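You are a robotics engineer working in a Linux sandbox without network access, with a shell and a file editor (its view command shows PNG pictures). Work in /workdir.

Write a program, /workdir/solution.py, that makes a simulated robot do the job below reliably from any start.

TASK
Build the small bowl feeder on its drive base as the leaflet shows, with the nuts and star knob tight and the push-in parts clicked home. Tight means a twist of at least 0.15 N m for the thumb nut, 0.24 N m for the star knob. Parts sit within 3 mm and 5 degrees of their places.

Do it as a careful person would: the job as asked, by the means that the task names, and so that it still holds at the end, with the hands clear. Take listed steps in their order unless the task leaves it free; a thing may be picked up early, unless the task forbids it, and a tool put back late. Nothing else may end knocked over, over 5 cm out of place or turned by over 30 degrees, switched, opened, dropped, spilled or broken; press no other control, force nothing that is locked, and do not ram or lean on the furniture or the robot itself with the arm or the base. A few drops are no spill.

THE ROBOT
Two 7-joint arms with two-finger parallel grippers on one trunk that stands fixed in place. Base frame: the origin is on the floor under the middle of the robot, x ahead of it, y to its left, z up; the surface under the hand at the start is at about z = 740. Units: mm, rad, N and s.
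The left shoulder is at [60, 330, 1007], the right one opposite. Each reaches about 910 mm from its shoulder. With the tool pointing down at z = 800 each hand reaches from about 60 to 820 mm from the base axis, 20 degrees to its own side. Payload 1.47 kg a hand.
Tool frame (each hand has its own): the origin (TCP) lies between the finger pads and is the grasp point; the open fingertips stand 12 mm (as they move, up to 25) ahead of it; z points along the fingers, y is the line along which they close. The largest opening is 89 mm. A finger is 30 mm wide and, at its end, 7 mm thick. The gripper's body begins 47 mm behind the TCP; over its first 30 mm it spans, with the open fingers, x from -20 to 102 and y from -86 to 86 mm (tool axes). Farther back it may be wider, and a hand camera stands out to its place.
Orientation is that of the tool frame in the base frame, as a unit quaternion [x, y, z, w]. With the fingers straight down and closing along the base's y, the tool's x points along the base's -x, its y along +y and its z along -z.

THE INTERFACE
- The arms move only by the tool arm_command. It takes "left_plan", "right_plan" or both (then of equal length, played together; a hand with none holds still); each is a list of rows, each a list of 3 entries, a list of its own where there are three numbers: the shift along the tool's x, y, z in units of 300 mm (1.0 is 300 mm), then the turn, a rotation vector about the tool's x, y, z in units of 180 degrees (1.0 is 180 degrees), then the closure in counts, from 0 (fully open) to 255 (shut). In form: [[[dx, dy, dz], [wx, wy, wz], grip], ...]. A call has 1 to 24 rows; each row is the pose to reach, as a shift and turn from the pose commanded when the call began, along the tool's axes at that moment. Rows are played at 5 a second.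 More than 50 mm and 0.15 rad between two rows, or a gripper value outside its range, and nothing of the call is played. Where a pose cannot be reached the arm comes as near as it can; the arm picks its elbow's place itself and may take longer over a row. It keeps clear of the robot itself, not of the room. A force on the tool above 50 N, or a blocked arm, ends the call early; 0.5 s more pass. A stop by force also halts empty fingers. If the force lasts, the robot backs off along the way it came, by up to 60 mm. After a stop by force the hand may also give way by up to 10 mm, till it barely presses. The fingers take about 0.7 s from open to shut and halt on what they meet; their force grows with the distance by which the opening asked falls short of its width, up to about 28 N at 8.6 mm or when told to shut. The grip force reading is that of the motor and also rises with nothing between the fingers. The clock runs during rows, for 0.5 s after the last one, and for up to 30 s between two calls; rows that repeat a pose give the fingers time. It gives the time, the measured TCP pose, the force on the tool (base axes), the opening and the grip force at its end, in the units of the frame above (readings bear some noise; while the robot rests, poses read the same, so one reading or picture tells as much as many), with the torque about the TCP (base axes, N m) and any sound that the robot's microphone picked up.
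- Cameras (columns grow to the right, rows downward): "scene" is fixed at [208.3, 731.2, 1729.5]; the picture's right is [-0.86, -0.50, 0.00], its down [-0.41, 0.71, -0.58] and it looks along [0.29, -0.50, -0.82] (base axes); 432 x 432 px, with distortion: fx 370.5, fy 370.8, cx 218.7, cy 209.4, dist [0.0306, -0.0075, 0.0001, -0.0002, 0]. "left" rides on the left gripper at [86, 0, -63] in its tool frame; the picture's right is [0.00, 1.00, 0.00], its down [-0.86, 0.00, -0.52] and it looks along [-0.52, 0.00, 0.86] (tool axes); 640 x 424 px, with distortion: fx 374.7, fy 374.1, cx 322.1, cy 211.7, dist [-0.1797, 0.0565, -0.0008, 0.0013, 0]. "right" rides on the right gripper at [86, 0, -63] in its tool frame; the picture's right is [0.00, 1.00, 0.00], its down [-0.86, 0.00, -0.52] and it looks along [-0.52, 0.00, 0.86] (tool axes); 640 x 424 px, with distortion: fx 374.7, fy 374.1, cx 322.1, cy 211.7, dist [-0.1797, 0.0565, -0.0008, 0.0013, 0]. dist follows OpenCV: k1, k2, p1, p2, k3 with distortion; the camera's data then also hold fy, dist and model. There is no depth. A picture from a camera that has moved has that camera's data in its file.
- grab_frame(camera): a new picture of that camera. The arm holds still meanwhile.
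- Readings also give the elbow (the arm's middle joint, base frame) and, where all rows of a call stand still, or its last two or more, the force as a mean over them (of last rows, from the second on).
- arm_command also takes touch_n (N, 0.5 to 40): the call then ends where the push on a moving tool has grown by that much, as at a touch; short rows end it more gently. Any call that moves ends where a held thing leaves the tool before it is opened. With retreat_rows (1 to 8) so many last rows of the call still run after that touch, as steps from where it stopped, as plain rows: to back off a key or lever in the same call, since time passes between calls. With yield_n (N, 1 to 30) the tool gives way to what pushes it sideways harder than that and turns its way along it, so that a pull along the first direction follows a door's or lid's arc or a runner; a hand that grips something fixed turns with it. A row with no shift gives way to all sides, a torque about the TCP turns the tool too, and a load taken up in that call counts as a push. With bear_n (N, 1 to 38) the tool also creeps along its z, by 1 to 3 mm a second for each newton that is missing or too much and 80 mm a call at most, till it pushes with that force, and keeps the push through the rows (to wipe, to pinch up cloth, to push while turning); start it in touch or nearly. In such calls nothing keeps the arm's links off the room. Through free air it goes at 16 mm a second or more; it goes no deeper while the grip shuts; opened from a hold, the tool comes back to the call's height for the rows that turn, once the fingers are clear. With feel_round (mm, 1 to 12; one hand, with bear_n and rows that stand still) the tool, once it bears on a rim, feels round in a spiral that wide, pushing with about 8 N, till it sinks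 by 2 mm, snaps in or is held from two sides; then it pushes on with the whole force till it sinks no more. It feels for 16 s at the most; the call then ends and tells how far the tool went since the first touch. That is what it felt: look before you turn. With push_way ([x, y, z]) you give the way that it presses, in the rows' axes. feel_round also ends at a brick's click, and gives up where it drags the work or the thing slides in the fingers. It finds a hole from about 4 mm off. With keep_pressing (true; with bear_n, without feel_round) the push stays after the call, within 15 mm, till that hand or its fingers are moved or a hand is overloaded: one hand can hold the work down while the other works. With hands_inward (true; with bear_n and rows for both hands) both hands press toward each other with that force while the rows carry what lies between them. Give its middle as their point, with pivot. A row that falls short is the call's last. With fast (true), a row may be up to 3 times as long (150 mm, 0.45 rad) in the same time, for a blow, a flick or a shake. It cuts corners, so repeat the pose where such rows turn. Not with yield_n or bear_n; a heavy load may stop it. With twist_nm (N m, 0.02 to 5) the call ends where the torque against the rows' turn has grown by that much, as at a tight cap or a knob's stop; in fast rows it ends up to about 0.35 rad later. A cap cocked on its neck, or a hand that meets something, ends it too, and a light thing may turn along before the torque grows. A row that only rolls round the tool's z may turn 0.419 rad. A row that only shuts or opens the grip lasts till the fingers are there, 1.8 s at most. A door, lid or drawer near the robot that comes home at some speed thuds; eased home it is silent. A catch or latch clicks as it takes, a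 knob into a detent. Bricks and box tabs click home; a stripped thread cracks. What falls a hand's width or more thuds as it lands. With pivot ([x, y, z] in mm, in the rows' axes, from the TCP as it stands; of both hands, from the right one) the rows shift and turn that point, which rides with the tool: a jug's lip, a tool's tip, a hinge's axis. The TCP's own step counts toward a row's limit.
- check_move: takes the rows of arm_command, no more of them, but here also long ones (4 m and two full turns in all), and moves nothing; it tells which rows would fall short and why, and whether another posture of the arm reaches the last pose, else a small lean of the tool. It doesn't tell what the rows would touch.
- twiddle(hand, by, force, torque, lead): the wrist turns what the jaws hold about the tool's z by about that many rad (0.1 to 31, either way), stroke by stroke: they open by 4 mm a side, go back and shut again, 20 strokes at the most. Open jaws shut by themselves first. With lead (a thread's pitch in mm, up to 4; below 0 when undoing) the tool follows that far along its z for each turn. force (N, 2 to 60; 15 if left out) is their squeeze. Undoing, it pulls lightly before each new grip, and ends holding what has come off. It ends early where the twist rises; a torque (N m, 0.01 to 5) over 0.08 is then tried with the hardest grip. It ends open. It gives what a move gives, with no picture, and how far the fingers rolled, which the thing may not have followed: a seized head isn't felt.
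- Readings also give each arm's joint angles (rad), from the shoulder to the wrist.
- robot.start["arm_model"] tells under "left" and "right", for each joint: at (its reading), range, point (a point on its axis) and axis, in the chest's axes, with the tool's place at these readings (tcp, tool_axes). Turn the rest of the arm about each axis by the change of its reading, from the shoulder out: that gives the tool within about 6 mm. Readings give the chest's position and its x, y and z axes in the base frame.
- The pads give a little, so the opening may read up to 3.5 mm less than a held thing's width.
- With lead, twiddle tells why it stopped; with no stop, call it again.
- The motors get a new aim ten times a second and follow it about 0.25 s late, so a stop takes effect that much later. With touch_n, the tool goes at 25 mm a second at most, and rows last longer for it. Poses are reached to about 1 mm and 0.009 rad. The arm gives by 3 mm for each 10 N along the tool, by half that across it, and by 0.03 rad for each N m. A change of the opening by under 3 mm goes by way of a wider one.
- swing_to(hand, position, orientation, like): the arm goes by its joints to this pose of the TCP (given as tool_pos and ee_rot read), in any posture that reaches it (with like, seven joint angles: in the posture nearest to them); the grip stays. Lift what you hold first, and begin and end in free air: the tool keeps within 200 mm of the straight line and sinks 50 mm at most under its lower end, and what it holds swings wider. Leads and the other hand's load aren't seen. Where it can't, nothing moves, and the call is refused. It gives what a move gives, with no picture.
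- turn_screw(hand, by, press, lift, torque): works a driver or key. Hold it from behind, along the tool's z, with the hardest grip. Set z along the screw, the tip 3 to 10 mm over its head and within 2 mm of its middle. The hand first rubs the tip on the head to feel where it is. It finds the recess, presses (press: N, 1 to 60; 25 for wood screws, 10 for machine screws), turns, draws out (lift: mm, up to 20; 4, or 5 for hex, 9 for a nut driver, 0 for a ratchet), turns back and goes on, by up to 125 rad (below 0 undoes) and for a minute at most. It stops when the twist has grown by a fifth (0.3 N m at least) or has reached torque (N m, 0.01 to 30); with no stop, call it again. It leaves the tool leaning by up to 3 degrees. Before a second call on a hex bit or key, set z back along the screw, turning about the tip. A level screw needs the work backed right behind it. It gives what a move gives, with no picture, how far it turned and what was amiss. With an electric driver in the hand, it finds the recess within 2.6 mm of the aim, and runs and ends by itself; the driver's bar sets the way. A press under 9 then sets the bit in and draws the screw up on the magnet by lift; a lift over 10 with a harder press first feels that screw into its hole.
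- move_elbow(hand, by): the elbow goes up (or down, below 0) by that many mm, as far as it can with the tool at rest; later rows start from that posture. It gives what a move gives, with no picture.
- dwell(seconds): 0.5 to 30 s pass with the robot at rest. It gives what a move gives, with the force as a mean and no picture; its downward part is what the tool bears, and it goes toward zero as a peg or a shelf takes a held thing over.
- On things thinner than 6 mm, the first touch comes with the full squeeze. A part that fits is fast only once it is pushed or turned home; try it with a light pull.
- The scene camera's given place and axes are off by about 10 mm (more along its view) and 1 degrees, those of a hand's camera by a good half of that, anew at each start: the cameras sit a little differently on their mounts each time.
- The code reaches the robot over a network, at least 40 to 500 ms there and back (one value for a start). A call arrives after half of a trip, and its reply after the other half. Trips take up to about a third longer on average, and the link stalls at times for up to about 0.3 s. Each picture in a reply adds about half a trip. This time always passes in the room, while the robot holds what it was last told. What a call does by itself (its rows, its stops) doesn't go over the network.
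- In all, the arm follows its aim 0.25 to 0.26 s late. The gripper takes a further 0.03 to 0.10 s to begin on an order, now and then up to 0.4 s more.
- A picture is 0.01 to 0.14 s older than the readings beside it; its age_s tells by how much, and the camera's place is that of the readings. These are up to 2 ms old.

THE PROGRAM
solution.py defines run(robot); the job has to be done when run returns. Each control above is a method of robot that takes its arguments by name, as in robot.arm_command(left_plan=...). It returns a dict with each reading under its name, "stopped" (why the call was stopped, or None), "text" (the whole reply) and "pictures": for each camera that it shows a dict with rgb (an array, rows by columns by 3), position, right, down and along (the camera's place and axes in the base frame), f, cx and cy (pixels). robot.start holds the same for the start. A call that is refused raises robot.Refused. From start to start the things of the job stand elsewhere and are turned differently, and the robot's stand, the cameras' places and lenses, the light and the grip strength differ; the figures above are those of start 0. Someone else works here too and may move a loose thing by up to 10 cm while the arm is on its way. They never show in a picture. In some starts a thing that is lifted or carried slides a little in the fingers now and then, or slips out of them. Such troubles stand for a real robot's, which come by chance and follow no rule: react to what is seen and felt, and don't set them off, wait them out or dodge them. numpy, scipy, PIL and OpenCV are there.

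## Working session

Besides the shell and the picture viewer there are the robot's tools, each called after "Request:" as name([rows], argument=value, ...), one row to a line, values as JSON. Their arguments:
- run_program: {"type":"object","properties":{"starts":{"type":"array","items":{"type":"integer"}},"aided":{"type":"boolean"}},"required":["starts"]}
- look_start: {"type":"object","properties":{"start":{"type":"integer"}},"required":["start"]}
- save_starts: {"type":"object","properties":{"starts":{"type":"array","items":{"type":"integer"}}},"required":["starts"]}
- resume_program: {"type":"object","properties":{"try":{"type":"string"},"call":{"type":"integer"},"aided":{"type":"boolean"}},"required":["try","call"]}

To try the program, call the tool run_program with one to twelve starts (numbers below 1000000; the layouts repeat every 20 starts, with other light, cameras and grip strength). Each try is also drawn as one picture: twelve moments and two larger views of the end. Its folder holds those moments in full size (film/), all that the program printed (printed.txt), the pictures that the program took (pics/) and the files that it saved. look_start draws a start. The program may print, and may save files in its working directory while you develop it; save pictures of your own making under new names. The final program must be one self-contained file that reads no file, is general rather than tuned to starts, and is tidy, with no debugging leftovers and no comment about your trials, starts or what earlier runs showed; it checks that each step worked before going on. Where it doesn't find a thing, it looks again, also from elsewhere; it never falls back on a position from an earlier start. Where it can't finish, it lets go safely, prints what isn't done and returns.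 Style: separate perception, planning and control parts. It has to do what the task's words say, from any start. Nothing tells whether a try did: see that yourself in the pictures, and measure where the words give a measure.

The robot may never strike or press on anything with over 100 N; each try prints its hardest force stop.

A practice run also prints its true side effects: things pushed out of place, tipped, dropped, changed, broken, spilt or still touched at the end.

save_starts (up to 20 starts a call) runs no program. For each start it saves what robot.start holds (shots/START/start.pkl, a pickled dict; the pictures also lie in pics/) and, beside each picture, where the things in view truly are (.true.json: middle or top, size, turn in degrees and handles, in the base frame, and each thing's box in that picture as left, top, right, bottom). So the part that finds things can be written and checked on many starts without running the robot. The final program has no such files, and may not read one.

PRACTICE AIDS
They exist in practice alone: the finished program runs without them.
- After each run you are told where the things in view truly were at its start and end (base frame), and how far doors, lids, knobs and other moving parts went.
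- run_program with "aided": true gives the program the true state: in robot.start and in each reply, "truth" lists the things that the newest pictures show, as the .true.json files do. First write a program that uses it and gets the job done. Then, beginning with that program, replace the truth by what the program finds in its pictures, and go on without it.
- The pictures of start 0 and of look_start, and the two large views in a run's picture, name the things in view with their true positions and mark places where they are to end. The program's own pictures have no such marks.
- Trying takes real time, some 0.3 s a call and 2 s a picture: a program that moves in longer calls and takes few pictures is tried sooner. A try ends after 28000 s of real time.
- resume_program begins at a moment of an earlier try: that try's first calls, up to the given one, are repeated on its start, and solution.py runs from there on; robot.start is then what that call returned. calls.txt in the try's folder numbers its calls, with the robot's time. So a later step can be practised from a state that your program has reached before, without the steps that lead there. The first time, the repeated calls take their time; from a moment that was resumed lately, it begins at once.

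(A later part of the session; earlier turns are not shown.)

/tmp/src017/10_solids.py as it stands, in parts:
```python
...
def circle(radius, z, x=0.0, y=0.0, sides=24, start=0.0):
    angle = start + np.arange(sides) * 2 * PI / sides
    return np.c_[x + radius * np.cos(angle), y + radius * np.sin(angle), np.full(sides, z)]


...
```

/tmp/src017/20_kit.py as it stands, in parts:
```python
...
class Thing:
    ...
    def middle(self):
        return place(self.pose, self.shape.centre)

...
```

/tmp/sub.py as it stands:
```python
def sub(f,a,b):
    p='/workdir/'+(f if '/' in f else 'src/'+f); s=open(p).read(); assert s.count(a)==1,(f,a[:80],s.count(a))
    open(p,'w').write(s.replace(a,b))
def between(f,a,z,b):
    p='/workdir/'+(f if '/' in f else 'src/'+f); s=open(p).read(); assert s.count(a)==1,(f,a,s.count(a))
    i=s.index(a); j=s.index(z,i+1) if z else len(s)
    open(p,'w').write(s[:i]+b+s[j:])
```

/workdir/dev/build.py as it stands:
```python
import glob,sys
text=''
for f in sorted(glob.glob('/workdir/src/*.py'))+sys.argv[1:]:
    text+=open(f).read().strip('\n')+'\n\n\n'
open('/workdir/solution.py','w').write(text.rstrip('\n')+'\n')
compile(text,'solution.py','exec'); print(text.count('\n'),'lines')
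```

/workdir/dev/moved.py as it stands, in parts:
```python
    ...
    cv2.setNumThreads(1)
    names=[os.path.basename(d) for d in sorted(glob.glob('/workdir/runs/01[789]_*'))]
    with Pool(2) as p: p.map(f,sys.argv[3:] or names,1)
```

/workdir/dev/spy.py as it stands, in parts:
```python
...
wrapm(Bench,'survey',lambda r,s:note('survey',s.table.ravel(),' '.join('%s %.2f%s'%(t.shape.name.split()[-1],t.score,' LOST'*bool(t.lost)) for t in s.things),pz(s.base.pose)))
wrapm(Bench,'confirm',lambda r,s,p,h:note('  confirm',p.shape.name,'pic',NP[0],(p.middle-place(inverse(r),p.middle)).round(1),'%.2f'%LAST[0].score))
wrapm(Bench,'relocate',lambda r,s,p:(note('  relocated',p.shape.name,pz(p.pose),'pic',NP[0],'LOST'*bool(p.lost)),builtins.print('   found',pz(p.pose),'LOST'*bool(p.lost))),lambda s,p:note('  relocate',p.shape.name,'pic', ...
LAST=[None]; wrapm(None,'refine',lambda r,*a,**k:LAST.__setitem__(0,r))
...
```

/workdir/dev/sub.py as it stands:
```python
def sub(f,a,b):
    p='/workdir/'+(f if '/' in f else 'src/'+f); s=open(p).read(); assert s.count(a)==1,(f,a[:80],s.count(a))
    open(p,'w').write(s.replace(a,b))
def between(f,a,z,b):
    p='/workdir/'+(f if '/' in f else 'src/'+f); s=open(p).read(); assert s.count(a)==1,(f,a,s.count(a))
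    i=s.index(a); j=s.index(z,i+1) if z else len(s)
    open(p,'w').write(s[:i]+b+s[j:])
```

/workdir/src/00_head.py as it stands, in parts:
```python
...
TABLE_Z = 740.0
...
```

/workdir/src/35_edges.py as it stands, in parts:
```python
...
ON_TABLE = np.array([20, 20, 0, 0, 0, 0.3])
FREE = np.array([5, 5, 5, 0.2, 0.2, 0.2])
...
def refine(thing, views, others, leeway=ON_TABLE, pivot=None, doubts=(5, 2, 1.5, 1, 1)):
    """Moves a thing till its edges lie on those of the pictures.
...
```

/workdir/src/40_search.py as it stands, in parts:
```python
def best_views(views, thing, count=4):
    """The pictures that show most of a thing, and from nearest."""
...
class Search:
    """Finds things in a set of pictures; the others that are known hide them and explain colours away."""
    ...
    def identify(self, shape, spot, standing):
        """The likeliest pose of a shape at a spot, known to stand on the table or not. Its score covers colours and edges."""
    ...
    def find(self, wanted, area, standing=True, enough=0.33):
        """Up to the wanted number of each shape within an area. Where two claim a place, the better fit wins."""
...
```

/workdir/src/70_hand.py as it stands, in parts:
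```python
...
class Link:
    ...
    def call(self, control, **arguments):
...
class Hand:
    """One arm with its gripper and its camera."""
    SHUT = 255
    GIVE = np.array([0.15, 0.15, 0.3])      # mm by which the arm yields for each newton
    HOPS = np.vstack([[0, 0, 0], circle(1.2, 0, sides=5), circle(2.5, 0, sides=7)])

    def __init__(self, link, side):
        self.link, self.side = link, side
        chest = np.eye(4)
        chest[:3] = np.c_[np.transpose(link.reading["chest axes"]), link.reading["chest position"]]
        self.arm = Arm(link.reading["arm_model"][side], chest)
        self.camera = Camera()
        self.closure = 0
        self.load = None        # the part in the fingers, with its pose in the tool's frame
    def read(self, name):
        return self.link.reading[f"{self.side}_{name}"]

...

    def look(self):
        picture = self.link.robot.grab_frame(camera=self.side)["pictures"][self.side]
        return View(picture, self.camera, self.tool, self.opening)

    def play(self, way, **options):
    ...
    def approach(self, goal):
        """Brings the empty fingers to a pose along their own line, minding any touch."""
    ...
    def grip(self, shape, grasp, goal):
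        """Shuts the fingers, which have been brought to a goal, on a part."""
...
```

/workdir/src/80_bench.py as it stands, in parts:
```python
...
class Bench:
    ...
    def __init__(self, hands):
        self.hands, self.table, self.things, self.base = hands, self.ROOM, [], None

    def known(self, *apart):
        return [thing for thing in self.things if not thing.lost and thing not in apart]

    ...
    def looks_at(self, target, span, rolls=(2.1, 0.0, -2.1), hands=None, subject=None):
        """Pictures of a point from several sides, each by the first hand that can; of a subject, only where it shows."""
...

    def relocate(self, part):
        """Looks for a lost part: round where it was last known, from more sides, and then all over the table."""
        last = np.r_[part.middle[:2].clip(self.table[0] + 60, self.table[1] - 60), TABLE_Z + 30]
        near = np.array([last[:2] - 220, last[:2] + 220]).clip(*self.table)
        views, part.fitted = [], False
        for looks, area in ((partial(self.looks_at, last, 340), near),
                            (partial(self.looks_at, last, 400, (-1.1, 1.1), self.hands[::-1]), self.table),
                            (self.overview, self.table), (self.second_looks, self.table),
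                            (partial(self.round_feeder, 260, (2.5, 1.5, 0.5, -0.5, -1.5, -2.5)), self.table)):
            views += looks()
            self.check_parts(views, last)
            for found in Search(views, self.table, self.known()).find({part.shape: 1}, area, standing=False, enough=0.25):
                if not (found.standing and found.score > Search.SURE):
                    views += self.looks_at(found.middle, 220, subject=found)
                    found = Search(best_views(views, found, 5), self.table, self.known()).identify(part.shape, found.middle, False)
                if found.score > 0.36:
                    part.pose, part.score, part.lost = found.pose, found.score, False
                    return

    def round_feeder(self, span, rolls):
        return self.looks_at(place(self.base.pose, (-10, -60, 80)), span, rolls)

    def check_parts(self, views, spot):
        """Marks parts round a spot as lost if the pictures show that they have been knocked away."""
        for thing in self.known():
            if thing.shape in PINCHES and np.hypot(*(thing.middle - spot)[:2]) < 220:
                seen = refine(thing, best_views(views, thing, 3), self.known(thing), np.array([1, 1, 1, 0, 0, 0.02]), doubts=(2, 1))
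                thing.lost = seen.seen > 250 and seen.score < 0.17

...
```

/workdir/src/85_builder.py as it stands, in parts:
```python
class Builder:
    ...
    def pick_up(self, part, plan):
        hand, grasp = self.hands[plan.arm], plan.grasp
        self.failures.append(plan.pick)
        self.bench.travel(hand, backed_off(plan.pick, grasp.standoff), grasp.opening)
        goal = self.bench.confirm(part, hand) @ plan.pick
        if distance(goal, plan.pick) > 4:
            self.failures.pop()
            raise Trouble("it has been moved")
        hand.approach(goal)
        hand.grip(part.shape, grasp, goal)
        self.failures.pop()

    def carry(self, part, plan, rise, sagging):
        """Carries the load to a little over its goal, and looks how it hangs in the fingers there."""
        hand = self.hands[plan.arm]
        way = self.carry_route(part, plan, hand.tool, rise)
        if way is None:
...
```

```bash
cd /workdir; export OMP_NUM_THREADS=1; python - <<'EOF'
exec(open('/workdir/dev/sub.py').read())
sub('70_hand.py','''    def look(self):
''','''    def look(self):
        """A picture, taken once the arm has come fully to rest."""
        self.link.call("dwell", seconds=0.5)
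''')
sub('70_hand.py','''    HOPS = np.vstack([[0, 0, 0], circle(1.2, 0, sides=5), circle(2.5, 0, sides=7)])
''','''    HOPS = np.array([[np.cos(2.4 * k), np.sin(2.4 * k), 0] for k in range(20)]) * 0.8 * np.sqrt(np.c_[:20])
''')
sub('80_bench.py','''        self.hands, self.table, self.things, self.base = hands, self.ROOM, [], None
''','''        self.hands, self.table, self.things, self.base = hands, self.ROOM, [], None
        self.finds = []         # lost parts as they have been found again
''')
between('80_bench.py','    def relocate(self, part):','    def round_feeder','''    def relocate(self, part):
        """Looks for a lost part: round where it was last known, from more sides, and then all over the table.

        What has been taken for it twice in vain may be something else, and counts only if nothing better turns up."""
        last = np.r_[part.middle[:2].clip(self.table[0] + 60, self.table[1] - 60), TABLE_Z + 30]
        near = np.array([last[:2] - 220, last[:2] + 220]).clip(*self.table)
        doubted = [a for a, b in itertools.combinations(self.finds, 2)
                   if a.shape is b.shape is part.shape and np.linalg.norm(a.middle - b.middle) < 6]
        views, part.fitted = [], False
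        for looks, area in ((partial(self.looks_at, last, 340), near),
                            (partial(self.looks_at, last, 400, (-1.1, 1.1), self.hands[::-1]), self.table),
                            (self.overview, self.table), (self.second_looks, self.table),
                            (partial(self.round_feeder, 260, (2.5, 1.5, 0.5, -0.5, -1.5, -2.5)), self.table)):
            views += looks()
            self.check_parts(views, last)
            for found in Search(views, self.table, self.known() + doubted).find({part.shape: 1}, area, standing=False, enough=0.25):
                if not (found.standing and found.score > Search.SURE):
                    views += self.looks_at(found.middle, 220, subject=found)
                    found = Search(best_views(views, found, 5), self.table, self.known()).identify(part.shape, found.middle, False)
                if found.score > 0.36:
                    self.finds.append(found)
                    part.pose, part.score, part.lost = found.pose, found.score, False
                    return
        found = refine(part, best_views(views, part, 5), self.known(), ON_TABLE if part.standing else FREE)
        part.pose, part.score, part.lost = found.pose, found.score, found.score < 0.33

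''')
sub('85_builder.py','''        hand.approach(goal)
        hand.grip(part.shape, grasp, goal)
        self.failures.pop()
''','''        try:
            hand.approach(goal)
            hand.grip(part.shape, grasp, goal)
        except Trouble:
            part.lost = len(self.failures) > 1
            raise
        self.failures.pop()
''')
sub('dev/spy.py',"'%.2f'%LAST[0].score))\nwrapm(Bench,'relocate'","'%.2f'%FIRST[0]))\nwrapm(None,'reversed_fit',None,lambda t,v,o:FIRST.__setitem__(0,t.score)); FIRST=[0]\nwrapm(Bench,'relocate'")
EOF
python dev/build.py dev/spy.py; cd dev; sed -i "s#runs/01\[789\]_\*#runs/01[78]_*#" moved.py; time python moved.py 1 100 020_start17 020_start18 020_start16 020_start19
```

```text
2219 lines
020_start18
020_start17
  relay          [ 919. -411.] d 863 gap 170: NONE 3.4s
020_start19
020_start16
real	0m51.429s
user	1m30.503s
sys	0m1.026s
```

```bash
cd /workdir; python - <<'EOF'
exec(open('/workdir/dev/sub.py').read())
sub('80_bench.py',"found.score, found.score < 0.33\n","found.score, found.score < 0.33 or found.seen < 300\n")
EOF
python dev/build.py dev/spy.py
```

```text
2219 lines
```

Request:
run_program(starts=[37,40,38,41,42,43,44,46,47,48,50,53])

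```text
start 37: the program ran to its end; ended at 1045 s after 519 calls; force stops 0; side effects: none; picture: runs/022_start37/film.png
truly, at the start (base frame, mm): magnet coil middle [433.0, 22.0, 768.0], turned -118.0 degrees; leaf spring pack middle [582.0, 164.0, 788.0], turned -172.0 degrees; leaf spring pack middle [479.0, -57.0, 788.0], turned 66.0 degrees; leaf spring pack middle [676.0, 258.0, 788.0], turned -140.0 degrees; armature plate middle [444.0, 241.0, 773.0], turned 4.0 degrees; feeder bowl middle [643.0, 407.0, 767.0], turned -105.0 degrees; centre cone middle [440.0, -383.0, 746.0], turned 8.0 degrees; feed rail middle [520.0, -502.0, 748.0], turned 1.0 degrees; square post middle [715.0, -420.0, 834.0], turned -90.0 degrees; level switch middle [634.0, -271.0, 762.0], turned -34.0 degrees; thumb nut middle [455.0, -280.0, 747.0], turned 137.0 degrees; thumb nut middle [516.0, -297.0, 747.0], turned 15.0 degrees; thumb nut middle [542.0, -415.0, 747.0], turned 61.0 degrees; star knob middle [423.0, -131.0, 755.0], turned -10.0 degrees; rail pillar middle [715.0, -300.0, 833.0], turned -90.0 degrees; rail pillar middle [715.0, -360.0, 833.0], turned -90.0 degrees
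truly, at the end (base frame, mm): magnet coil middle [630.0, 5.0, 808.0], turned -104.0 degrees; leaf spring pack middle [682.0, 5.0, 828.0], turned -90.0 degrees; leaf spring pack middle [605.0, 51.0, 828.0], turned 30.0 degrees; leaf spring pack middle [604.0, -39.0, 828.0], turned 150.0 degrees; armature plate middle [621.0, 12.0, 889.0], turned 30.0 degrees; feeder bowl middle [643.0, 407.0, 767.0], turned -105.0 degrees; centre cone middle [440.0, -383.0, 746.0], turned 8.0 degrees; feed rail middle [520.0, -502.0, 748.0], turned 1.0 degrees; square post middle [715.0, -420.0, 834.0], turned -90.0 degrees; level switch middle [634.0, -271.0, 762.0], turned -34.0 degrees; thumb nut middle [455.0, -280.0, 747.0], turned 137.0 degrees; thumb nut middle [682.0, -2.0, 877.0], turned 22.0 degrees; thumb nut middle [542.0, -415.0, 747.0], turned 61.0 degrees; star knob middle [423.0, -131.0, 755.0], turned -10.0 degrees; rail pillar middle [715.0, -300.0, 833.0], turned -90.0 degrees; rail pillar middle [715.0, -360.0, 833.0], turned -90.0 degrees
   found [ 622.6 -380.8    0. ] tilt 0 yaw -60 
   found [ 590.8 -348.2   11.5] tilt 91 yaw 169 
699 relay: the fingers shut to 0 mm, which does not fit the relay; trying again
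709 relay: the relay is not where it was; trying again
   found [ 630.5 -467.4    0. ] tilt 0 yaw 91 
1036 thumb nut: no hand gets at it; trying again
1036 thumb nut: no hand gets at it; trying again
1036 thumb nut: no hand gets at it; trying again
1036 thumb nut: no hand gets at it; trying again
1036 thumb nut: no hand gets at it; trying again
1036 thumb nut: no hand gets at it; trying again
1036 thumb nut: no hand gets at it; trying again
1036 thumb nut: no hand gets at it; trying again
1036 thumb nut: no hand gets at it; trying again
1036 thumb nut: no hand gets at it; trying again
1036 thumb nut: no hand gets at it; trying again
1036 thumb nut: no hand gets at it; trying again
1036 thumb nut: no hand gets at it; trying again
1036 Stopping: the thumb nut could not be fitted.
1045 Not fitted: thumb nut, thumb nut, thumb nut, feeder bowl, centre cone, star knob, rail pillar, rail pillar, feed rail, rail sensor, square post, level switch.
calls 519 pics 80 real 1861 cpu 322

start 40: the program ran to its end; ended at 1956 s after 652 calls; force stops 0; side effects: none; picture: runs/022_start40/film.png
truly, at the start (base frame, mm): magnet coil middle [709.0, 15.0, 768.0], turned -93.0 degrees; leaf spring pack middle [354.0, -2.0, 788.0], turned 6.0 degrees; leaf spring pack middle [633.0, 300.0, 788.0], turned 56.0 degrees; leaf spring pack middle [340.0, 341.0, 788.0], turned -75.0 degrees; armature plate middle [313.0, 169.0, 773.0], turned 36.0 degrees; feeder bowl middle [526.0, 537.0, 767.0], turned 133.0 degrees; centre cone middle [488.0, -96.0, 746.0], turned 180.0 degrees; feed rail middle [573.0, -373.0, 748.0], turned -173.0 degrees; square post middle [615.0, -270.0, 834.0], turned -90.0 degrees; level switch middle [351.0, -368.0, 762.0],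 turned 97.0 degrees; thumb nut middle [664.0, 102.0, 747.0], turned -98.0 degrees; thumb nut middle [453.0, -406.0, 747.0], turned -87.0 degrees; thumb nut middle [549.0, -109.0, 747.0], turned 70.0 degrees; star knob middle [773.0, -124.0, 755.0], turned 33.0 degrees; rail pillar middle [615.0, -150.0, 833.0], turned -90.0 degrees; rail pillar middle [615.0, -210.0, 833.0], turned -90.0 degrees
truly, at the end (base frame, mm): leaf spring pack middle [503.0, 111.0, 828.0], turned 149.0 degrees; feeder bowl middle [528.0, 155.0, 915.0], turned -91.0 degrees; centre cone middle [531.0, 154.0, 904.0], turned -157.0 degrees; feed rail middle [446.0, 35.0, 925.0], turned -90.0 degrees; square post middle [565.0, 50.0, 842.0], turned -90.0 degrees; level switch middle [564.0, 77.0, 932.0], turned -89.0 degrees; star knob middle [530.0, 155.0, 924.0], turned 63.0 degrees; rail pillar middle [438.0, 70.0, 841.0], turned -68.0 degrees; rail pillar middle [439.0, 0.0, 841.0], turned -68.0 degrees; rail sensor middle [437.0, 35.0, 940.0], turned 90.0 degrees; plug-in relay middle [588.0, -15.0, 804.0], turned 90.0 degrees; fuse carrier middle [543.0, -15.0, 799.0], turned -82.0 degrees; speed knob middle [498.0, -15.0, 795.0], turned 22.0 degrees
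799 thumb nut: the fingers shut to 0 mm, which does not fit the thumb nut; trying again
811 thumb nut: the thumb nut is not where it was; trying again
   found [ 523.2 -204.1    0. ] tilt 0 yaw 0 
1956 The feeder is built.
calls 652 pics 98 real 2921 cpu 241

start 38: the program ran to its end; ended at 2165 s after 812 calls; force stops 0; side effects: none; picture: runs/022_start38/film.png
truly, at the start (base frame, mm): magnet coil middle [715.0, 19.0, 768.0], turned -164.0 degrees; leaf spring pack middle [398.0, 147.0, 788.0], turned -75.0 degrees; leaf spring pack middle [405.0, 68.0, 788.0], turned -88.0 degrees; leaf spring pack middle [642.0, 324.0, 788.0], turned -116.0 degrees; armature plate middle [427.0, 317.0, 773.0], turned -48.0 degrees; feeder bowl middle [630.0, 473.0, 767.0], turned 167.0 degrees; centre cone middle [380.0, -149.0, 746.0], turned 107.0 degrees; feed rail middle [776.0, -355.0, 748.0], turned -113.0 degrees; square post middle [665.0, -320.0, 834.0], turned -90.0 degrees; level switch middle [756.0, -101.0, 762.0], turned 139.0 degrees; thumb nut middle [415.0, 15.0, 747.0], turned 97.0 degrees; thumb nut middle [497.0, -176.0, 747.0], turned 137.0 degrees; thumb nut middle [435.0, -54.0, 747.0], turned 32.0 degrees; star knob middle [414.0, -458.0, 755.0], turned 157.0 degrees; rail pillar middle [665.0, -200.0, 833.0], turned -90.0 degrees; rail pillar middle [665.0, -260.0, 833.0], turned -90.0 degrees
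truly, at the end (base frame, mm): leaf spring pack middle [554.0, 150.0, 828.0], turned 29.0 degrees; feeder bowl middle [578.0, 105.0, 915.0], turned -90.0 degrees; centre cone middle [580.0, 105.0, 904.0], turned 143.0 degrees; feed rail middle [496.0, -14.0, 925.0], turned -90.0 degrees; square post middle [615.0, 0.0, 842.0], turned -180.0 degrees; level switch middle [614.0, 27.0, 932.0], turned -88.0 degrees; star knob middle [580.0, 105.0, 924.0], turned -172.0 degrees; rail pillar middle [489.0, 20.0, 841.0], turned -68.0 degrees; rail pillar middle [489.0, -50.0, 841.0], turned -68.0 degrees; rail sensor middle [487.0, -14.0, 940.0], turned 90.0 degrees; plug-in relay middle [637.0, -65.0, 805.0], turned 90.0 degrees; fuse carrier middle [594.0, -65.0, 799.0], turned -19.0 degrees
954 thumb nut: the thumb nut slipped out of the fingers; trying again
   found [391.4 -73.   15.6] tilt 180 yaw 54 
   found [ 516.2 -252.8   10.8] tilt 89 yaw 28 
2018 square post: the square post did not find its seat; setting it down
2165 The feeder is built.
calls 812 pics 116 real 3209 cpu 274

start 41: the program ran to its end; ended at 1831 s after 653 calls; force stops 0; side effects: none; picture: runs/022_start41/film.png
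truly, at the start (base frame, mm): magnet coil middle [529.0, 157.0, 768.0], turned -7.0 degrees; leaf spring pack middle [666.0, 134.0, 788.0], turned -88.0 degrees; leaf spring pack middle [436.0, -63.0, 788.0], turned -95.0 degrees; leaf spring pack middle [411.0, 118.0, 788.0], turned 61.0 degrees; armature plate middle [405.0, 349.0, 773.0], turned -73.0 degrees; feeder bowl middle [610.0, 300.0, 767.0], turned 76.0 degrees; centre cone middle [767.0, -299.0, 746.0], turned 44.0 degrees; feed rail middle [386.0, -188.0, 748.0], turned 55.0 degrees; square post middle [665.0, -420.0, 834.0], turned -90.0 degrees; level switch middle [804.0, -399.0, 762.0], turned -173.0 degrees; thumb nut middle [564.0, -216.0, 747.0], turned 134.0 degrees; thumb nut middle [548.0, -352.0, 747.0], turned 33.0 degrees; thumb nut middle [700.0, -137.0, 747.0], turned 154.0 degrees; star knob middle [491.0, -346.0, 755.0], turned 162.0 degrees; rail pillar middle [665.0, -300.0, 833.0], turned -90.0 degrees; rail pillar middle [665.0, -360.0, 833.0], turned -90.0 degrees
truly, at the end (base frame, mm): magnet coil middle [581.0, 5.0, 808.0], turned -15.0 degrees; leaf spring pack middle [632.0, 5.0, 828.0], turned -90.0 degrees; leaf spring pack middle [554.0, -40.0, 828.0], turned 149.0 degrees; armature plate middle [590.0, 8.0, 889.0], turned -89.0 degrees; feeder bowl middle [577.0, 5.0, 915.0], turned -90.0 degrees; centre cone middle [579.0, 4.0, 904.0], turned 76.0 degrees; feed rail middle [496.0, -114.0, 925.0], turned -90.0 degrees; square post middle [615.0, -100.0, 842.0], turned -90.0 degrees; level switch middle [615.0, -74.0, 932.0], turned -89.0 degrees; star knob middle [580.0, 5.0, 924.0], turned -180.0 degrees; rail pillar middle [489.0, -80.0, 841.0], turned -59.0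 degrees; rail pillar middle [489.0, -150.0, 841.0], turned -60.0 degrees; plug-in relay middle [638.0, -165.0, 804.0], turned 90.0 degrees; fuse carrier middle [594.0, -165.0, 799.0], turned 168.0 degrees; speed knob middle [548.0, -165.0, 795.0], turned 60.0 degrees
1831 The feeder is built.
calls 653 pics 98 real 2826 cpu 219

start 42: the program ran to its end; ended at 2252 s after 882 calls; force stops 0; side effects: none; picture: runs/022_start42/film.png
truly, at the start (base frame, mm): magnet coil middle [558.0, 214.0, 768.0], turned -38.0 degrees; leaf spring pack middle [263.0, 256.0, 788.0], turned -117.0 degrees; leaf spring pack middle [290.0, 69.0, 788.0], turned -165.0 degrees; leaf spring pack middle [371.0, 221.0, 788.0], turned -162.0 degrees; armature plate middle [307.0, 391.0, 773.0], turned -114.0 degrees; feeder bowl middle [524.0, 364.0, 767.0], turned 109.0 degrees; centre cone middle [283.0, -411.0, 746.0], turned -11.0 degrees; feed rail middle [437.0, -358.0, 748.0], turned 47.0 degrees; square post middle [565.0, -370.0, 834.0], turned -90.0 degrees; level switch middle [444.0, -230.0, 762.0], turned -63.0 degrees; thumb nut middle [313.0, -123.0, 747.0], turned 92.0 degrees; thumb nut middle [311.0, -194.0, 747.0], turned -133.0 degrees; thumb nut middle [698.0, -143.0, 747.0], turned -176.0 degrees; star knob middle [301.0, -494.0, 755.0], turned 55.0 degrees; rail pillar middle [565.0, -250.0, 833.0], turned -90.0 degrees; rail pillar middle [565.0, -310.0, 833.0], turned -90.0 degrees
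truly, at the end (base frame, mm): leaf spring pack middle [454.0, 10.0, 828.0], turned 150.0 degrees; armature plate middle [478.0, 45.0, 889.0], turned 151.0 degrees; feeder bowl middle [478.0, 55.0, 915.0], turned -90.0 degrees; feed rail middle [396.0, -64.0, 925.0], turned -90.0 degrees; level switch middle [515.0, -23.0, 932.0], turned -89.0 degrees; rail pillar middle [389.0, -30.0, 841.0], turned -61.0 degrees; rail pillar middle [389.0, -100.0, 841.0], turned -61.0 degrees; rail sensor middle [387.0, -64.0, 940.0], turned 90.0 degrees; plug-in relay middle [538.0, -115.0, 804.0], turned -90.0 degrees; fuse carrier middle [493.0, -114.0, 799.0], turned 76.0 degrees; speed knob middle [448.0, -115.0, 795.0], turned 117.0 degrees
592 spring pack: the spring pack did not find its seat; setting it down
   found [284.8 244.1  11.3] tilt 90 yaw -128 
1031 thumb nut: the fingers shut to 0 mm, which does not fit the thumb nut; trying again
1041 thumb nut: the thumb nut is not where it was; trying again
   found [334.2 -58.7   0. ] tilt 0 yaw -0 
1502 feeder bowl: the fingers met something on their way in; trying again
1517 feeder bowl: the feeder bowl slipped out of the fingers; trying again
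   found [509.6 240.4   0. ] tilt 0 yaw 23 
1662 star knob: the star knob slipped out of the fingers; trying again
   found [ 310.7 -414.1   -0. ] tilt 0 yaw 157 
2252 The feeder is built.
calls 882 pics 123 real 3304 cpu 309

start 43: the program ran to its end; ended at 1810 s after 677 calls; force stops 0; side effects: none; picture: runs/022_start43/film.png
truly, at the start (base frame, mm): magnet coil middle [585.0, 310.0, 768.0], turned -98.0 degrees; leaf spring pack middle [457.0, 327.0, 788.0], turned -87.0 degrees; leaf spring pack middle [359.0, 262.0, 788.0], turned -79.0 degrees; leaf spring pack middle [684.0, 159.0, 788.0], turned -18.0 degrees; armature plate middle [342.0, 473.0, 773.0], turned 58.0 degrees; feeder bowl middle [538.0, 492.0, 767.0], turned 73.0 degrees; centre cone middle [727.0, -308.0, 746.0], turned 52.0 degrees; feed rail middle [419.0, -440.0, 748.0], turned -4.0 degrees; square post middle [615.0, -270.0, 834.0], turned -90.0 degrees; level switch middle [333.0, 137.0, 762.0], turned -26.0 degrees; thumb nut middle [531.0, -331.0, 747.0], turned 49.0 degrees; thumb nut middle [461.0, -83.0, 747.0], turned 96.0 degrees; thumb nut middle [374.0, -41.0, 747.0], turned 37.0 degrees; star knob middle [405.0, -194.0, 755.0], turned -177.0 degrees; rail pillar middle [615.0, -150.0, 833.0], turned -90.0 degrees; rail pillar middle [615.0, -210.0, 833.0], turned -90.0 degrees
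truly, at the end (base frame, mm): magnet coil middle [530.0, 155.0, 808.0], turned -115.0 degrees; leaf spring pack middle [504.0, 200.0, 828.0], turned 29.0 degrees; leaf spring pack middle [503.0, 111.0, 828.0], turned 149.0 degrees; leaf spring pack middle [582.0, 155.0, 828.0], turned -91.0 degrees; armature plate middle [522.0, 162.0, 889.0], turned 31.0 degrees; feeder bowl middle [528.0, 156.0, 915.0], turned -90.0 degrees; centre cone middle [530.0, 156.0, 904.0], turned 101.0 degrees; feed rail middle [446.0, 36.0, 925.0], turned -90.0 degrees; square post middle [565.0, 50.0, 842.0], turned -90.0 degrees; level switch middle [564.0, 77.0, 932.0], turned -89.0 degrees; thumb nut middle [510.0, 203.0, 871.0], turned 38.0 degrees; star knob middle [530.0, 155.0, 924.0], turned -177.0 degrees; rail pillar middle [438.0, 70.0, 841.0], turned -56.0 degrees; rail pillar middle [439.0, 0.0, 841.0], turned -56.0 degrees; rail sensor middle [437.0, 36.0, 940.0], turned -90.0 degrees; plug-in relay middle [588.0, -15.0, 804.0], turned -90.0 degrees
257 relay: the relay is not where it was; trying again
   found [813.2 -81.4  -0. ] tilt 0 yaw 151 
1810 The feeder is built.
calls 677 pics 102 real 2857 cpu 241

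start 44: the program ran to its end; ended at 2618 s after 832 calls; force stops 0; side effects: none; picture: runs/022_start44/film.png
truly, at the start (base frame, mm): magnet coil middle [370.0, 14.0, 768.0], turned 24.0 degrees; leaf spring pack middle [332.0, -158.0, 788.0], turned -54.0 degrees; leaf spring pack middle [347.0, 215.0, 788.0], turned 24.0 degrees; leaf spring pack middle [386.0, 132.0, 788.0], turned -137.0 degrees; armature plate middle [351.0, 326.0, 773.0], turned -176.0 degrees; feeder bowl middle [571.0, 293.0, 767.0], turned 177.0 degrees; centre cone middle [420.0, -548.0, 746.0], turned 83.0 degrees; feed rail middle [464.0, -424.0, 748.0], turned 67.0 degrees; square post middle [615.0, -420.0, 834.0], turned -90.0 degrees; level switch middle [570.0, -523.0, 762.0], turned -179.0 degrees; thumb nut middle [521.0, -262.0, 747.0], turned 68.0 degrees; thumb nut middle [368.0, -94.0, 747.0], turned 21.0 degrees; thumb nut middle [716.0, -214.0, 747.0], turned 48.0 degrees; star knob middle [711.0, -338.0, 755.0], turned 21.0 degrees; rail pillar middle [615.0, -300.0, 833.0], turned -90.0 degrees; rail pillar middle [615.0, -360.0, 833.0], turned -90.0 degrees
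truly, at the end (base frame, mm): magnet coil middle [531.0, 5.0, 808.0], turned 7.0 degrees; leaf spring pack middle [504.0, -40.0, 828.0], turned 149.0 degrees; leaf spring pack middle [505.0, 51.0, 828.0], turned 29.0 degrees; leaf spring pack middle [582.0, 5.0, 828.0], turned -90.0 degrees; armature plate middle [528.0, -5.0, 889.0], turned 151.0 degrees; feeder bowl middle [528.0, 5.0, 915.0], turned -90.0 degrees; centre cone middle [531.0, 5.0, 904.0], turned 150.0 degrees; feed rail middle [446.0, -115.0, 925.0], turned -90.0 degrees; level switch middle [565.0, -73.0, 932.0], turned -90.0 degrees; thumb nut middle [510.0, 54.0, 871.0], turned 81.0 degrees; thumb nut middle [582.0, -1.0, 871.0], turned -8.0 degrees; thumb nut middle [498.0, -36.0, 871.0], turned 51.0 degrees; star knob middle [530.0, 5.0, 924.0], turned 2.0 degrees; rail pillar middle [439.0, -80.0, 841.0], turned -58.0 degrees; rail pillar middle [439.0, -150.0, 841.0], turned -58.0 degrees; rail sensor middle [437.0, -115.0, 940.0], turned -90.0 degrees
434 spring pack: the spring pack slipped out of the fingers; trying again
   found [408.6 142.4  11. ] tilt 90 yaw -106 
   found [390.9 181.6  11.1] tilt 90 yaw -89 
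787 spring pack: the spring pack slipped out of the fingers; trying again
   found [468.9 154.8  11.4] tilt 90 yaw -65 
   found [542.5  12.  115.9] tilt 4 yaw 129 
1872 feeder bowl: the feeder bowl slipped out of the fingers; trying again
   found [528.3 193.8  -0. ] tilt 0 yaw -145 
2617 The feeder is built.
calls 832 pics 137 real 3701 cpu 409

start 46: the program ran to its end; ended at 1795 s after 667 calls; force stops 0; side effects: none; picture: runs/022_start46/film.png
truly, at the start (base frame, mm): magnet coil middle [716.0, 223.0, 768.0], turned -166.0 degrees; leaf spring pack middle [504.0, 380.0, 788.0], turned 52.0 degrees; leaf spring pack middle [413.0, 205.0, 788.0], turned 150.0 degrees; leaf spring pack middle [721.0, 138.0, 788.0], turned -172.0 degrees; armature plate middle [447.0, 494.0, 773.0], turned 162.0 degrees; feeder bowl middle [669.0, 426.0, 767.0], turned -1.0 degrees; centre cone middle [586.0, -189.0, 746.0], turned 67.0 degrees; feed rail middle [451.0, -193.0, 748.0], turned -112.0 degrees; square post middle [665.0, -320.0, 834.0], turned -90.0 degrees; level switch middle [747.0, -179.0, 762.0], turned -50.0 degrees; thumb nut middle [373.0, -149.0, 747.0], turned -31.0 degrees; thumb nut middle [423.0, 17.0, 747.0], turned -146.0 degrees; thumb nut middle [503.0, -469.0, 747.0], turned 66.0 degrees; star knob middle [619.0, -370.0, 755.0], turned 15.0 degrees; rail pillar middle [665.0, -200.0, 833.0], turned -90.0 degrees; rail pillar middle [665.0, -260.0, 833.0], turned -90.0 degrees
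truly, at the end (base frame, mm): leaf spring pack middle [554.0, 150.0, 828.0], turned 29.0 degrees; feeder bowl middle [578.0, 105.0, 915.0], turned -89.0 degrees; centre cone middle [580.0, 105.0, 904.0], turned 96.0 degrees; feed rail middle [496.0, -14.0, 925.0], turned -90.0 degrees; square post middle [615.0, 0.0, 842.0], turned -90.0 degrees; level switch middle [616.0, 27.0, 932.0], turned -93.0 degrees; star knob middle [580.0, 105.0, 924.0], turned 68.0 degrees; rail pillar middle [489.0, 20.0, 841.0], turned -62.0 degrees; rail pillar middle [489.0, -50.0, 841.0], turned -62.0 degrees; rail sensor middle [488.0, -14.0, 941.0], turned 90.0 degrees; plug-in relay middle [638.0, -65.0, 804.0], turned 90.0 degrees; fuse carrier middle [593.0, -64.0, 799.0], turned -76.0 degrees
162 speed knob: the speed knob is not where it was; trying again
   found [ 374.5 -281.5    0. ] tilt 0 yaw -0 
1795 The feeder is built.
calls 667 pics 97 real 2795 cpu 222

start 47: the program ran to its end; ended at 1887 s after 691 calls; force stops 0; side effects: none; picture: runs/022_start47/film.png
truly, at the start (base frame, mm): magnet coil middle [302.0, 155.0, 768.0], turned -92.0 degrees; leaf spring pack middle [307.0, 292.0, 788.0], turned 173.0 degrees; leaf spring pack middle [366.0, 187.0, 788.0], turned 5.0 degrees; leaf spring pack middle [527.0, 241.0, 788.0], turned 89.0 degrees; armature plate middle [321.0, 434.0, 773.0], turned 70.0 degrees; feeder bowl middle [521.0, 390.0, 767.0], turned -52.0 degrees; centre cone middle [310.0, -410.0, 746.0], turned -159.0 degrees; feed rail middle [678.0, -413.0, 748.0], turned 39.0 degrees; square post middle [565.0, -370.0, 834.0], turned -90.0 degrees; level switch middle [389.0, -234.0, 762.0], turned 21.0 degrees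; thumb nut middle [332.0, -69.0, 747.0], turned 28.0 degrees; thumb nut middle [646.0, -89.0, 747.0], turned -143.0 degrees; thumb nut middle [243.0, -116.0, 747.0], turned 73.0 degrees; star knob middle [306.0, -313.0, 755.0], turned 80.0 degrees; rail pillar middle [565.0, -250.0, 833.0], turned -90.0 degrees; rail pillar middle [565.0, -310.0, 833.0], turned -90.0 degrees
truly, at the end (base frame, mm): feeder bowl middle [477.0, 55.0, 915.0], turned -89.0 degrees; centre cone middle [481.0, 55.0, 904.0], turned -104.0 degrees; feed rail middle [396.0, -65.0, 925.0], turned -90.0 degrees; square post middle [515.0, -50.0, 842.0], turned -90.0 degrees; level switch middle [514.0, -23.0, 932.0], turned -88.0 degrees; star knob middle [480.0, 55.0, 924.0], turned 57.0 degrees; rail pillar middle [389.0, -30.0, 841.0], turned -64.0 degrees; rail pillar middle [389.0, -100.0, 841.0], turned -63.0 degrees; rail sensor middle [387.0, -65.0, 940.0], turned 90.0 degrees; plug-in relay middle [538.0, -115.0, 804.0], turned 90.0 degrees; fuse carrier middle [493.0, -114.0, 799.0], turned 131.0 degrees; speed knob middle [448.0, -115.0, 795.0], turned 172.0 degrees
246 fuse: the fuse slipped out of the fingers; trying again
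   found [ 502.1 -411.     8.5] tilt 90 yaw 82 
1887 The feeder is built.
calls 691 pics 103 real 3471 cpu 574

start 48: the program ran to its end; ended at 5530 s after 1880 calls; force stops 0; side effects: none; picture: runs/022_start48/film.png
truly, at the start (base frame, mm): magnet coil middle [383.0, 86.0, 768.0], turned -142.0 degrees; leaf spring pack middle [534.0, 492.0, 788.0], turned -102.0 degrees; leaf spring pack middle [406.0, -22.0, 788.0], turned -39.0 degrees; leaf spring pack middle [736.0, -45.0, 788.0], turned 90.0 degrees; armature plate middle [393.0, 349.0, 773.0], turned 30.0 degrees; feeder bowl middle [616.0, 300.0, 767.0], turned -19.0 degrees; centre cone middle [399.0, -255.0, 746.0], turned 105.0 degrees; feed rail middle [492.0, -387.0, 748.0], turned 12.0 degrees; square post middle [665.0, -370.0, 834.0], turned -90.0 degrees; level switch middle [419.0, -477.0, 762.0], turned 101.0 degrees; thumb nut middle [751.0, -142.0, 747.0], turned -17.0 degrees; thumb nut middle [573.0, -212.0, 747.0], turned 134.0 degrees; thumb nut middle [498.0, -450.0, 747.0], turned -113.0 degrees; star knob middle [386.0, -89.0, 755.0], turned -115.0 degrees; rail pillar middle [665.0, -250.0, 833.0], turned -90.0 degrees; rail pillar middle [665.0, -310.0, 833.0], turned -90.0 degrees
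truly, at the end (base frame, mm): magnet coil middle [580.0, 55.0, 808.0], turned -137.0 degrees; leaf spring pack middle [554.0, 10.0, 828.0], turned 149.0 degrees; leaf spring pack middle [555.0, 101.0, 828.0], turned 29.0 degrees; leaf spring pack middle [632.0, 55.0, 828.0], turned -91.0 degrees; armature plate middle [573.0, 62.0, 889.0], turned 31.0 degrees; feeder bowl middle [578.0, 55.0, 915.0], turned -90.0 degrees; feed rail middle [496.0, -65.0, 925.0], turned -90.0 degrees; square post middle [665.0, -370.0, 834.0], turned -90.0 degrees; level switch middle [419.0, -477.0, 762.0], turned 101.0 degrees; thumb nut middle [632.0, 48.0, 871.0], turned -31.0 degrees; thumb nut middle [548.0, 14.0, 871.0], turned -73.0 degrees; star knob middle [581.0, 55.0, 924.0], turned -118.0 degrees; rail pillar middle [489.0, -30.0, 841.0], turned -60.0 degrees; rail pillar middle [489.0, -100.0, 841.0], turned -59.0 degrees; rail sensor middle [866.0, -325.0, 746.0], turned 103.0 degrees; plug-in relay middle [638.0, -115.0, 804.0], turned -90.0 degrees
1718 rail sensor: the rail sensor slipped out of the fingers; trying again
   found [ 851.3 -328.     6.3] tilt 90 yaw -77 
1786 rail sensor: there is no way to grip it; trying again
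   found [ 851.4 -328.5    6.5] tilt 91 yaw -77 
1867 rail sensor: there is no way to grip it; trying again
   found [ 851.4 -328.4    6.3] tilt 90 yaw -76 
2167 rail sensor: there is no way to grip it; trying again
   found [ 851.5 -328.5    6.2] tilt 90 yaw -76 
2505 rail sensor: there is no way to grip it; trying again
   found [ 851.4 -328.3    6.2] tilt 90 yaw -76 
2836 rail sensor: there is no way to grip it; trying again
   found [ 851.5 -328.4    6.3] tilt 90 yaw -76 
3173 rail sensor: there is no way to grip it; trying again
   found [ 851.7 -328.3    6.2] tilt 90 yaw -77 
3502 rail sensor: there is no way to grip it; trying again
   found [ 851.6 -328.3    6.3] tilt 90 yaw -77 
3817 rail sensor: there is no way to grip it; trying again
   found [ 851.5 -328.2    6.5] tilt 90 yaw -76 
4135 rail sensor: there is no way to grip it; trying again
   found [ 851.5 -328.3    6.1] tilt 90 yaw -76 
4483 rail sensor: there is no way to grip it; trying again
   found [ 851.5 -328.3    6.6] tilt 90 yaw -76 
4824 rail sensor: there is no way to grip it; trying again
   found [ 851.5 -328.4    6.3] tilt 90 yaw -76 
5159 rail sensor: there is no way to grip it; trying again
   found [ 851.4 -328.5    6.4] tilt 90 yaw -76 
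5495 rail sensor: there is no way to grip it; trying again
5495 Stopping: the rail sensor could not be fitted.
5530 Not fitted: rail sensor, square post, level switch.
calls 1880 pics 412 real 7494 cpu 1584

start 50: the program ran to its end; ended at 2309 s after 856 calls; force stops 0; side effects: none; picture: runs/022_start50/film.png
truly, at the start (base frame, mm): magnet coil middle [365.0, 55.0, 768.0], turned -57.0 degrees; leaf spring pack middle [588.0, 269.0, 788.0], turned 50.0 degrees; leaf spring pack middle [352.0, 133.0, 788.0], turned 86.0 degrees; leaf spring pack middle [348.0, 193.0, 788.0], turned 11.0 degrees; armature plate middle [345.0, 483.0, 773.0], turned 141.0 degrees; feeder bowl middle [548.0, 464.0, 767.0], turned 115.0 degrees; centre cone middle [480.0, -169.0, 746.0], turned -131.0 degrees; feed rail middle [699.0, -403.0, 748.0], turned 166.0 degrees; square post middle [615.0, -320.0, 834.0], turned -90.0 degrees; level switch middle [336.0, -92.0, 762.0], turned 179.0 degrees; thumb nut middle [683.0, -56.0, 747.0], turned 155.0 degrees; thumb nut middle [345.0, -241.0, 747.0], turned 158.0 degrees; thumb nut middle [392.0, -177.0, 747.0], turned 43.0 degrees; star knob middle [327.0, -185.0, 755.0], turned 42.0 degrees; rail pillar middle [615.0, -200.0, 833.0], turned -90.0 degrees; rail pillar middle [615.0, -260.0, 833.0], turned -90.0 degrees
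truly, at the end (base frame, mm): magnet coil middle [530.0, 106.0, 808.0], turned -41.0 degrees; leaf spring pack middle [582.0, 105.0, 828.0], turned -91.0 degrees; leaf spring pack middle [505.0, 150.0, 828.0], turned 29.0 degrees; leaf spring pack middle [504.0, 60.0, 828.0], turned 149.0 degrees; armature plate middle [522.0, 112.0, 889.0], turned 30.0 degrees; feeder bowl middle [527.0, 105.0, 915.0], turned -90.0 degrees; centre cone middle [531.0, 105.0, 904.0], turned -108.0 degrees; feed rail middle [446.0, -14.0, 925.0], turned -90.0 degrees; square post middle [565.0, 0.0, 842.0], turned -90.0 degrees; level switch middle [564.0, 27.0, 932.0], turned -88.0 degrees; thumb nut middle [510.0, 154.0, 871.0], turned 50.0 degrees; star knob middle [530.0, 105.0, 924.0], turned 61.0 degrees; rail pillar middle [439.0, 20.0, 841.0], turned 11.0 degrees; rail pillar middle [439.0, -50.0, 841.0], turned 27.0 degrees; rail sensor middle [437.0, -14.0, 940.0], turned 90.0 degrees; plug-in relay middle [588.0, -65.0, 804.0], turned 90.0 degrees
224 fuse: the fuse slipped out of the fingers; trying again
   found [ 400.6 -389.5    8.8] tilt 90 yaw 107 
311 fuse: the fingers shut to 0 mm, which does not fit the fuse; trying again
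327 fuse: the fuse is not where it was; trying again
   found [ 486.2 -415.2    9. ] tilt 90 yaw 107 
730 armature plate: the armature plate slipped out of the fingers; trying again
   found [459.3 270.2  -0. ] tilt 0 yaw -86 
1720 rail pillar: the rail pillar slipped out of the fingers; trying again
   found [ 613.7 -198.4    5.1] tilt 9 yaw -153 
1924 rail pillar: the rail pillar met nothing in its seat; setting it down
   found [ 344.2 -456.     7.8] tilt 90 yaw -123 
2309 The feeder is built.
calls 856 pics 132 real 3434 cpu 338

start 53: the program ran to its end; ended at 1783 s after 661 calls; force stops 0; side effects: none; picture: runs/022_start53/film.png
truly, at the start (base frame, mm): magnet coil middle [723.0, 166.0, 768.0], turned 116.0 degrees; leaf spring pack middle [709.0, 83.0, 788.0], turned 108.0 degrees; leaf spring pack middle [351.0, 72.0, 788.0], turned -97.0 degrees; leaf spring pack middle [418.0, -64.0, 788.0], turned -82.0 degrees; armature plate middle [372.0, 206.0, 773.0], turned 62.0 degrees; feeder bowl middle [620.0, 439.0, 767.0], turned -35.0 degrees; centre cone middle [384.0, -374.0, 746.0], turned 13.0 degrees; feed rail middle [577.0, -322.0, 748.0], turned 95.0 degrees; square post middle [665.0, -370.0, 834.0], turned -90.0 degrees; level switch middle [743.0, -156.0, 762.0], turned -142.0 degrees; thumb nut middle [502.0, -207.0, 747.0], turned 93.0 degrees; thumb nut middle [768.0, -247.0, 747.0], turned -147.0 degrees; thumb nut middle [518.0, -515.0, 747.0], turned -108.0 degrees; star knob middle [388.0, -303.0, 755.0], turned 57.0 degrees; rail pillar middle [665.0, -250.0, 833.0], turned -90.0 degrees; rail pillar middle [665.0, -310.0, 833.0], turned -90.0 degrees
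truly, at the end (base frame, mm): magnet coil middle [581.0, 56.0, 808.0], turned 106.0 degrees; leaf spring pack middle [554.0, 10.0, 828.0], turned 149.0 degrees; armature plate middle [572.0, 62.0, 889.0], turned 31.0 degrees; feeder bowl middle [578.0, 55.0, 915.0], turned -88.0 degrees; centre cone middle [581.0, 55.0, 904.0], turned 62.0 degrees; feed rail middle [496.0, -64.0, 925.0], turned -90.0 degrees; square post middle [615.0, -50.0, 842.0], turned -90.0 degrees; level switch middle [614.0, -23.0, 932.0], turned -88.0 degrees; star knob middle [581.0, 55.0, 924.0], turned 62.0 degrees; rail pillar middle [489.0, -30.0, 841.0], turned -57.0 degrees; rail pillar middle [489.0, -100.0, 841.0], turned -57.0 degrees; rail sensor middle [487.0, -64.0, 940.0], turned 90.0 degrees; plug-in relay middle [638.0, -115.0, 804.0], turned 90.0 degrees; fuse carrier middle [593.0, -115.0, 799.0], turned -134.0 degrees; speed knob middle [548.0, -115.0, 795.0], turned -3.0 degrees
1684 level switch: the level switch is not where it was; trying again
   found [ 771.8 -259.5    0. ] tilt 0 yaw 57 
1783 The feeder is built.
calls 661 pics 99 real 2876 cpu 242
```

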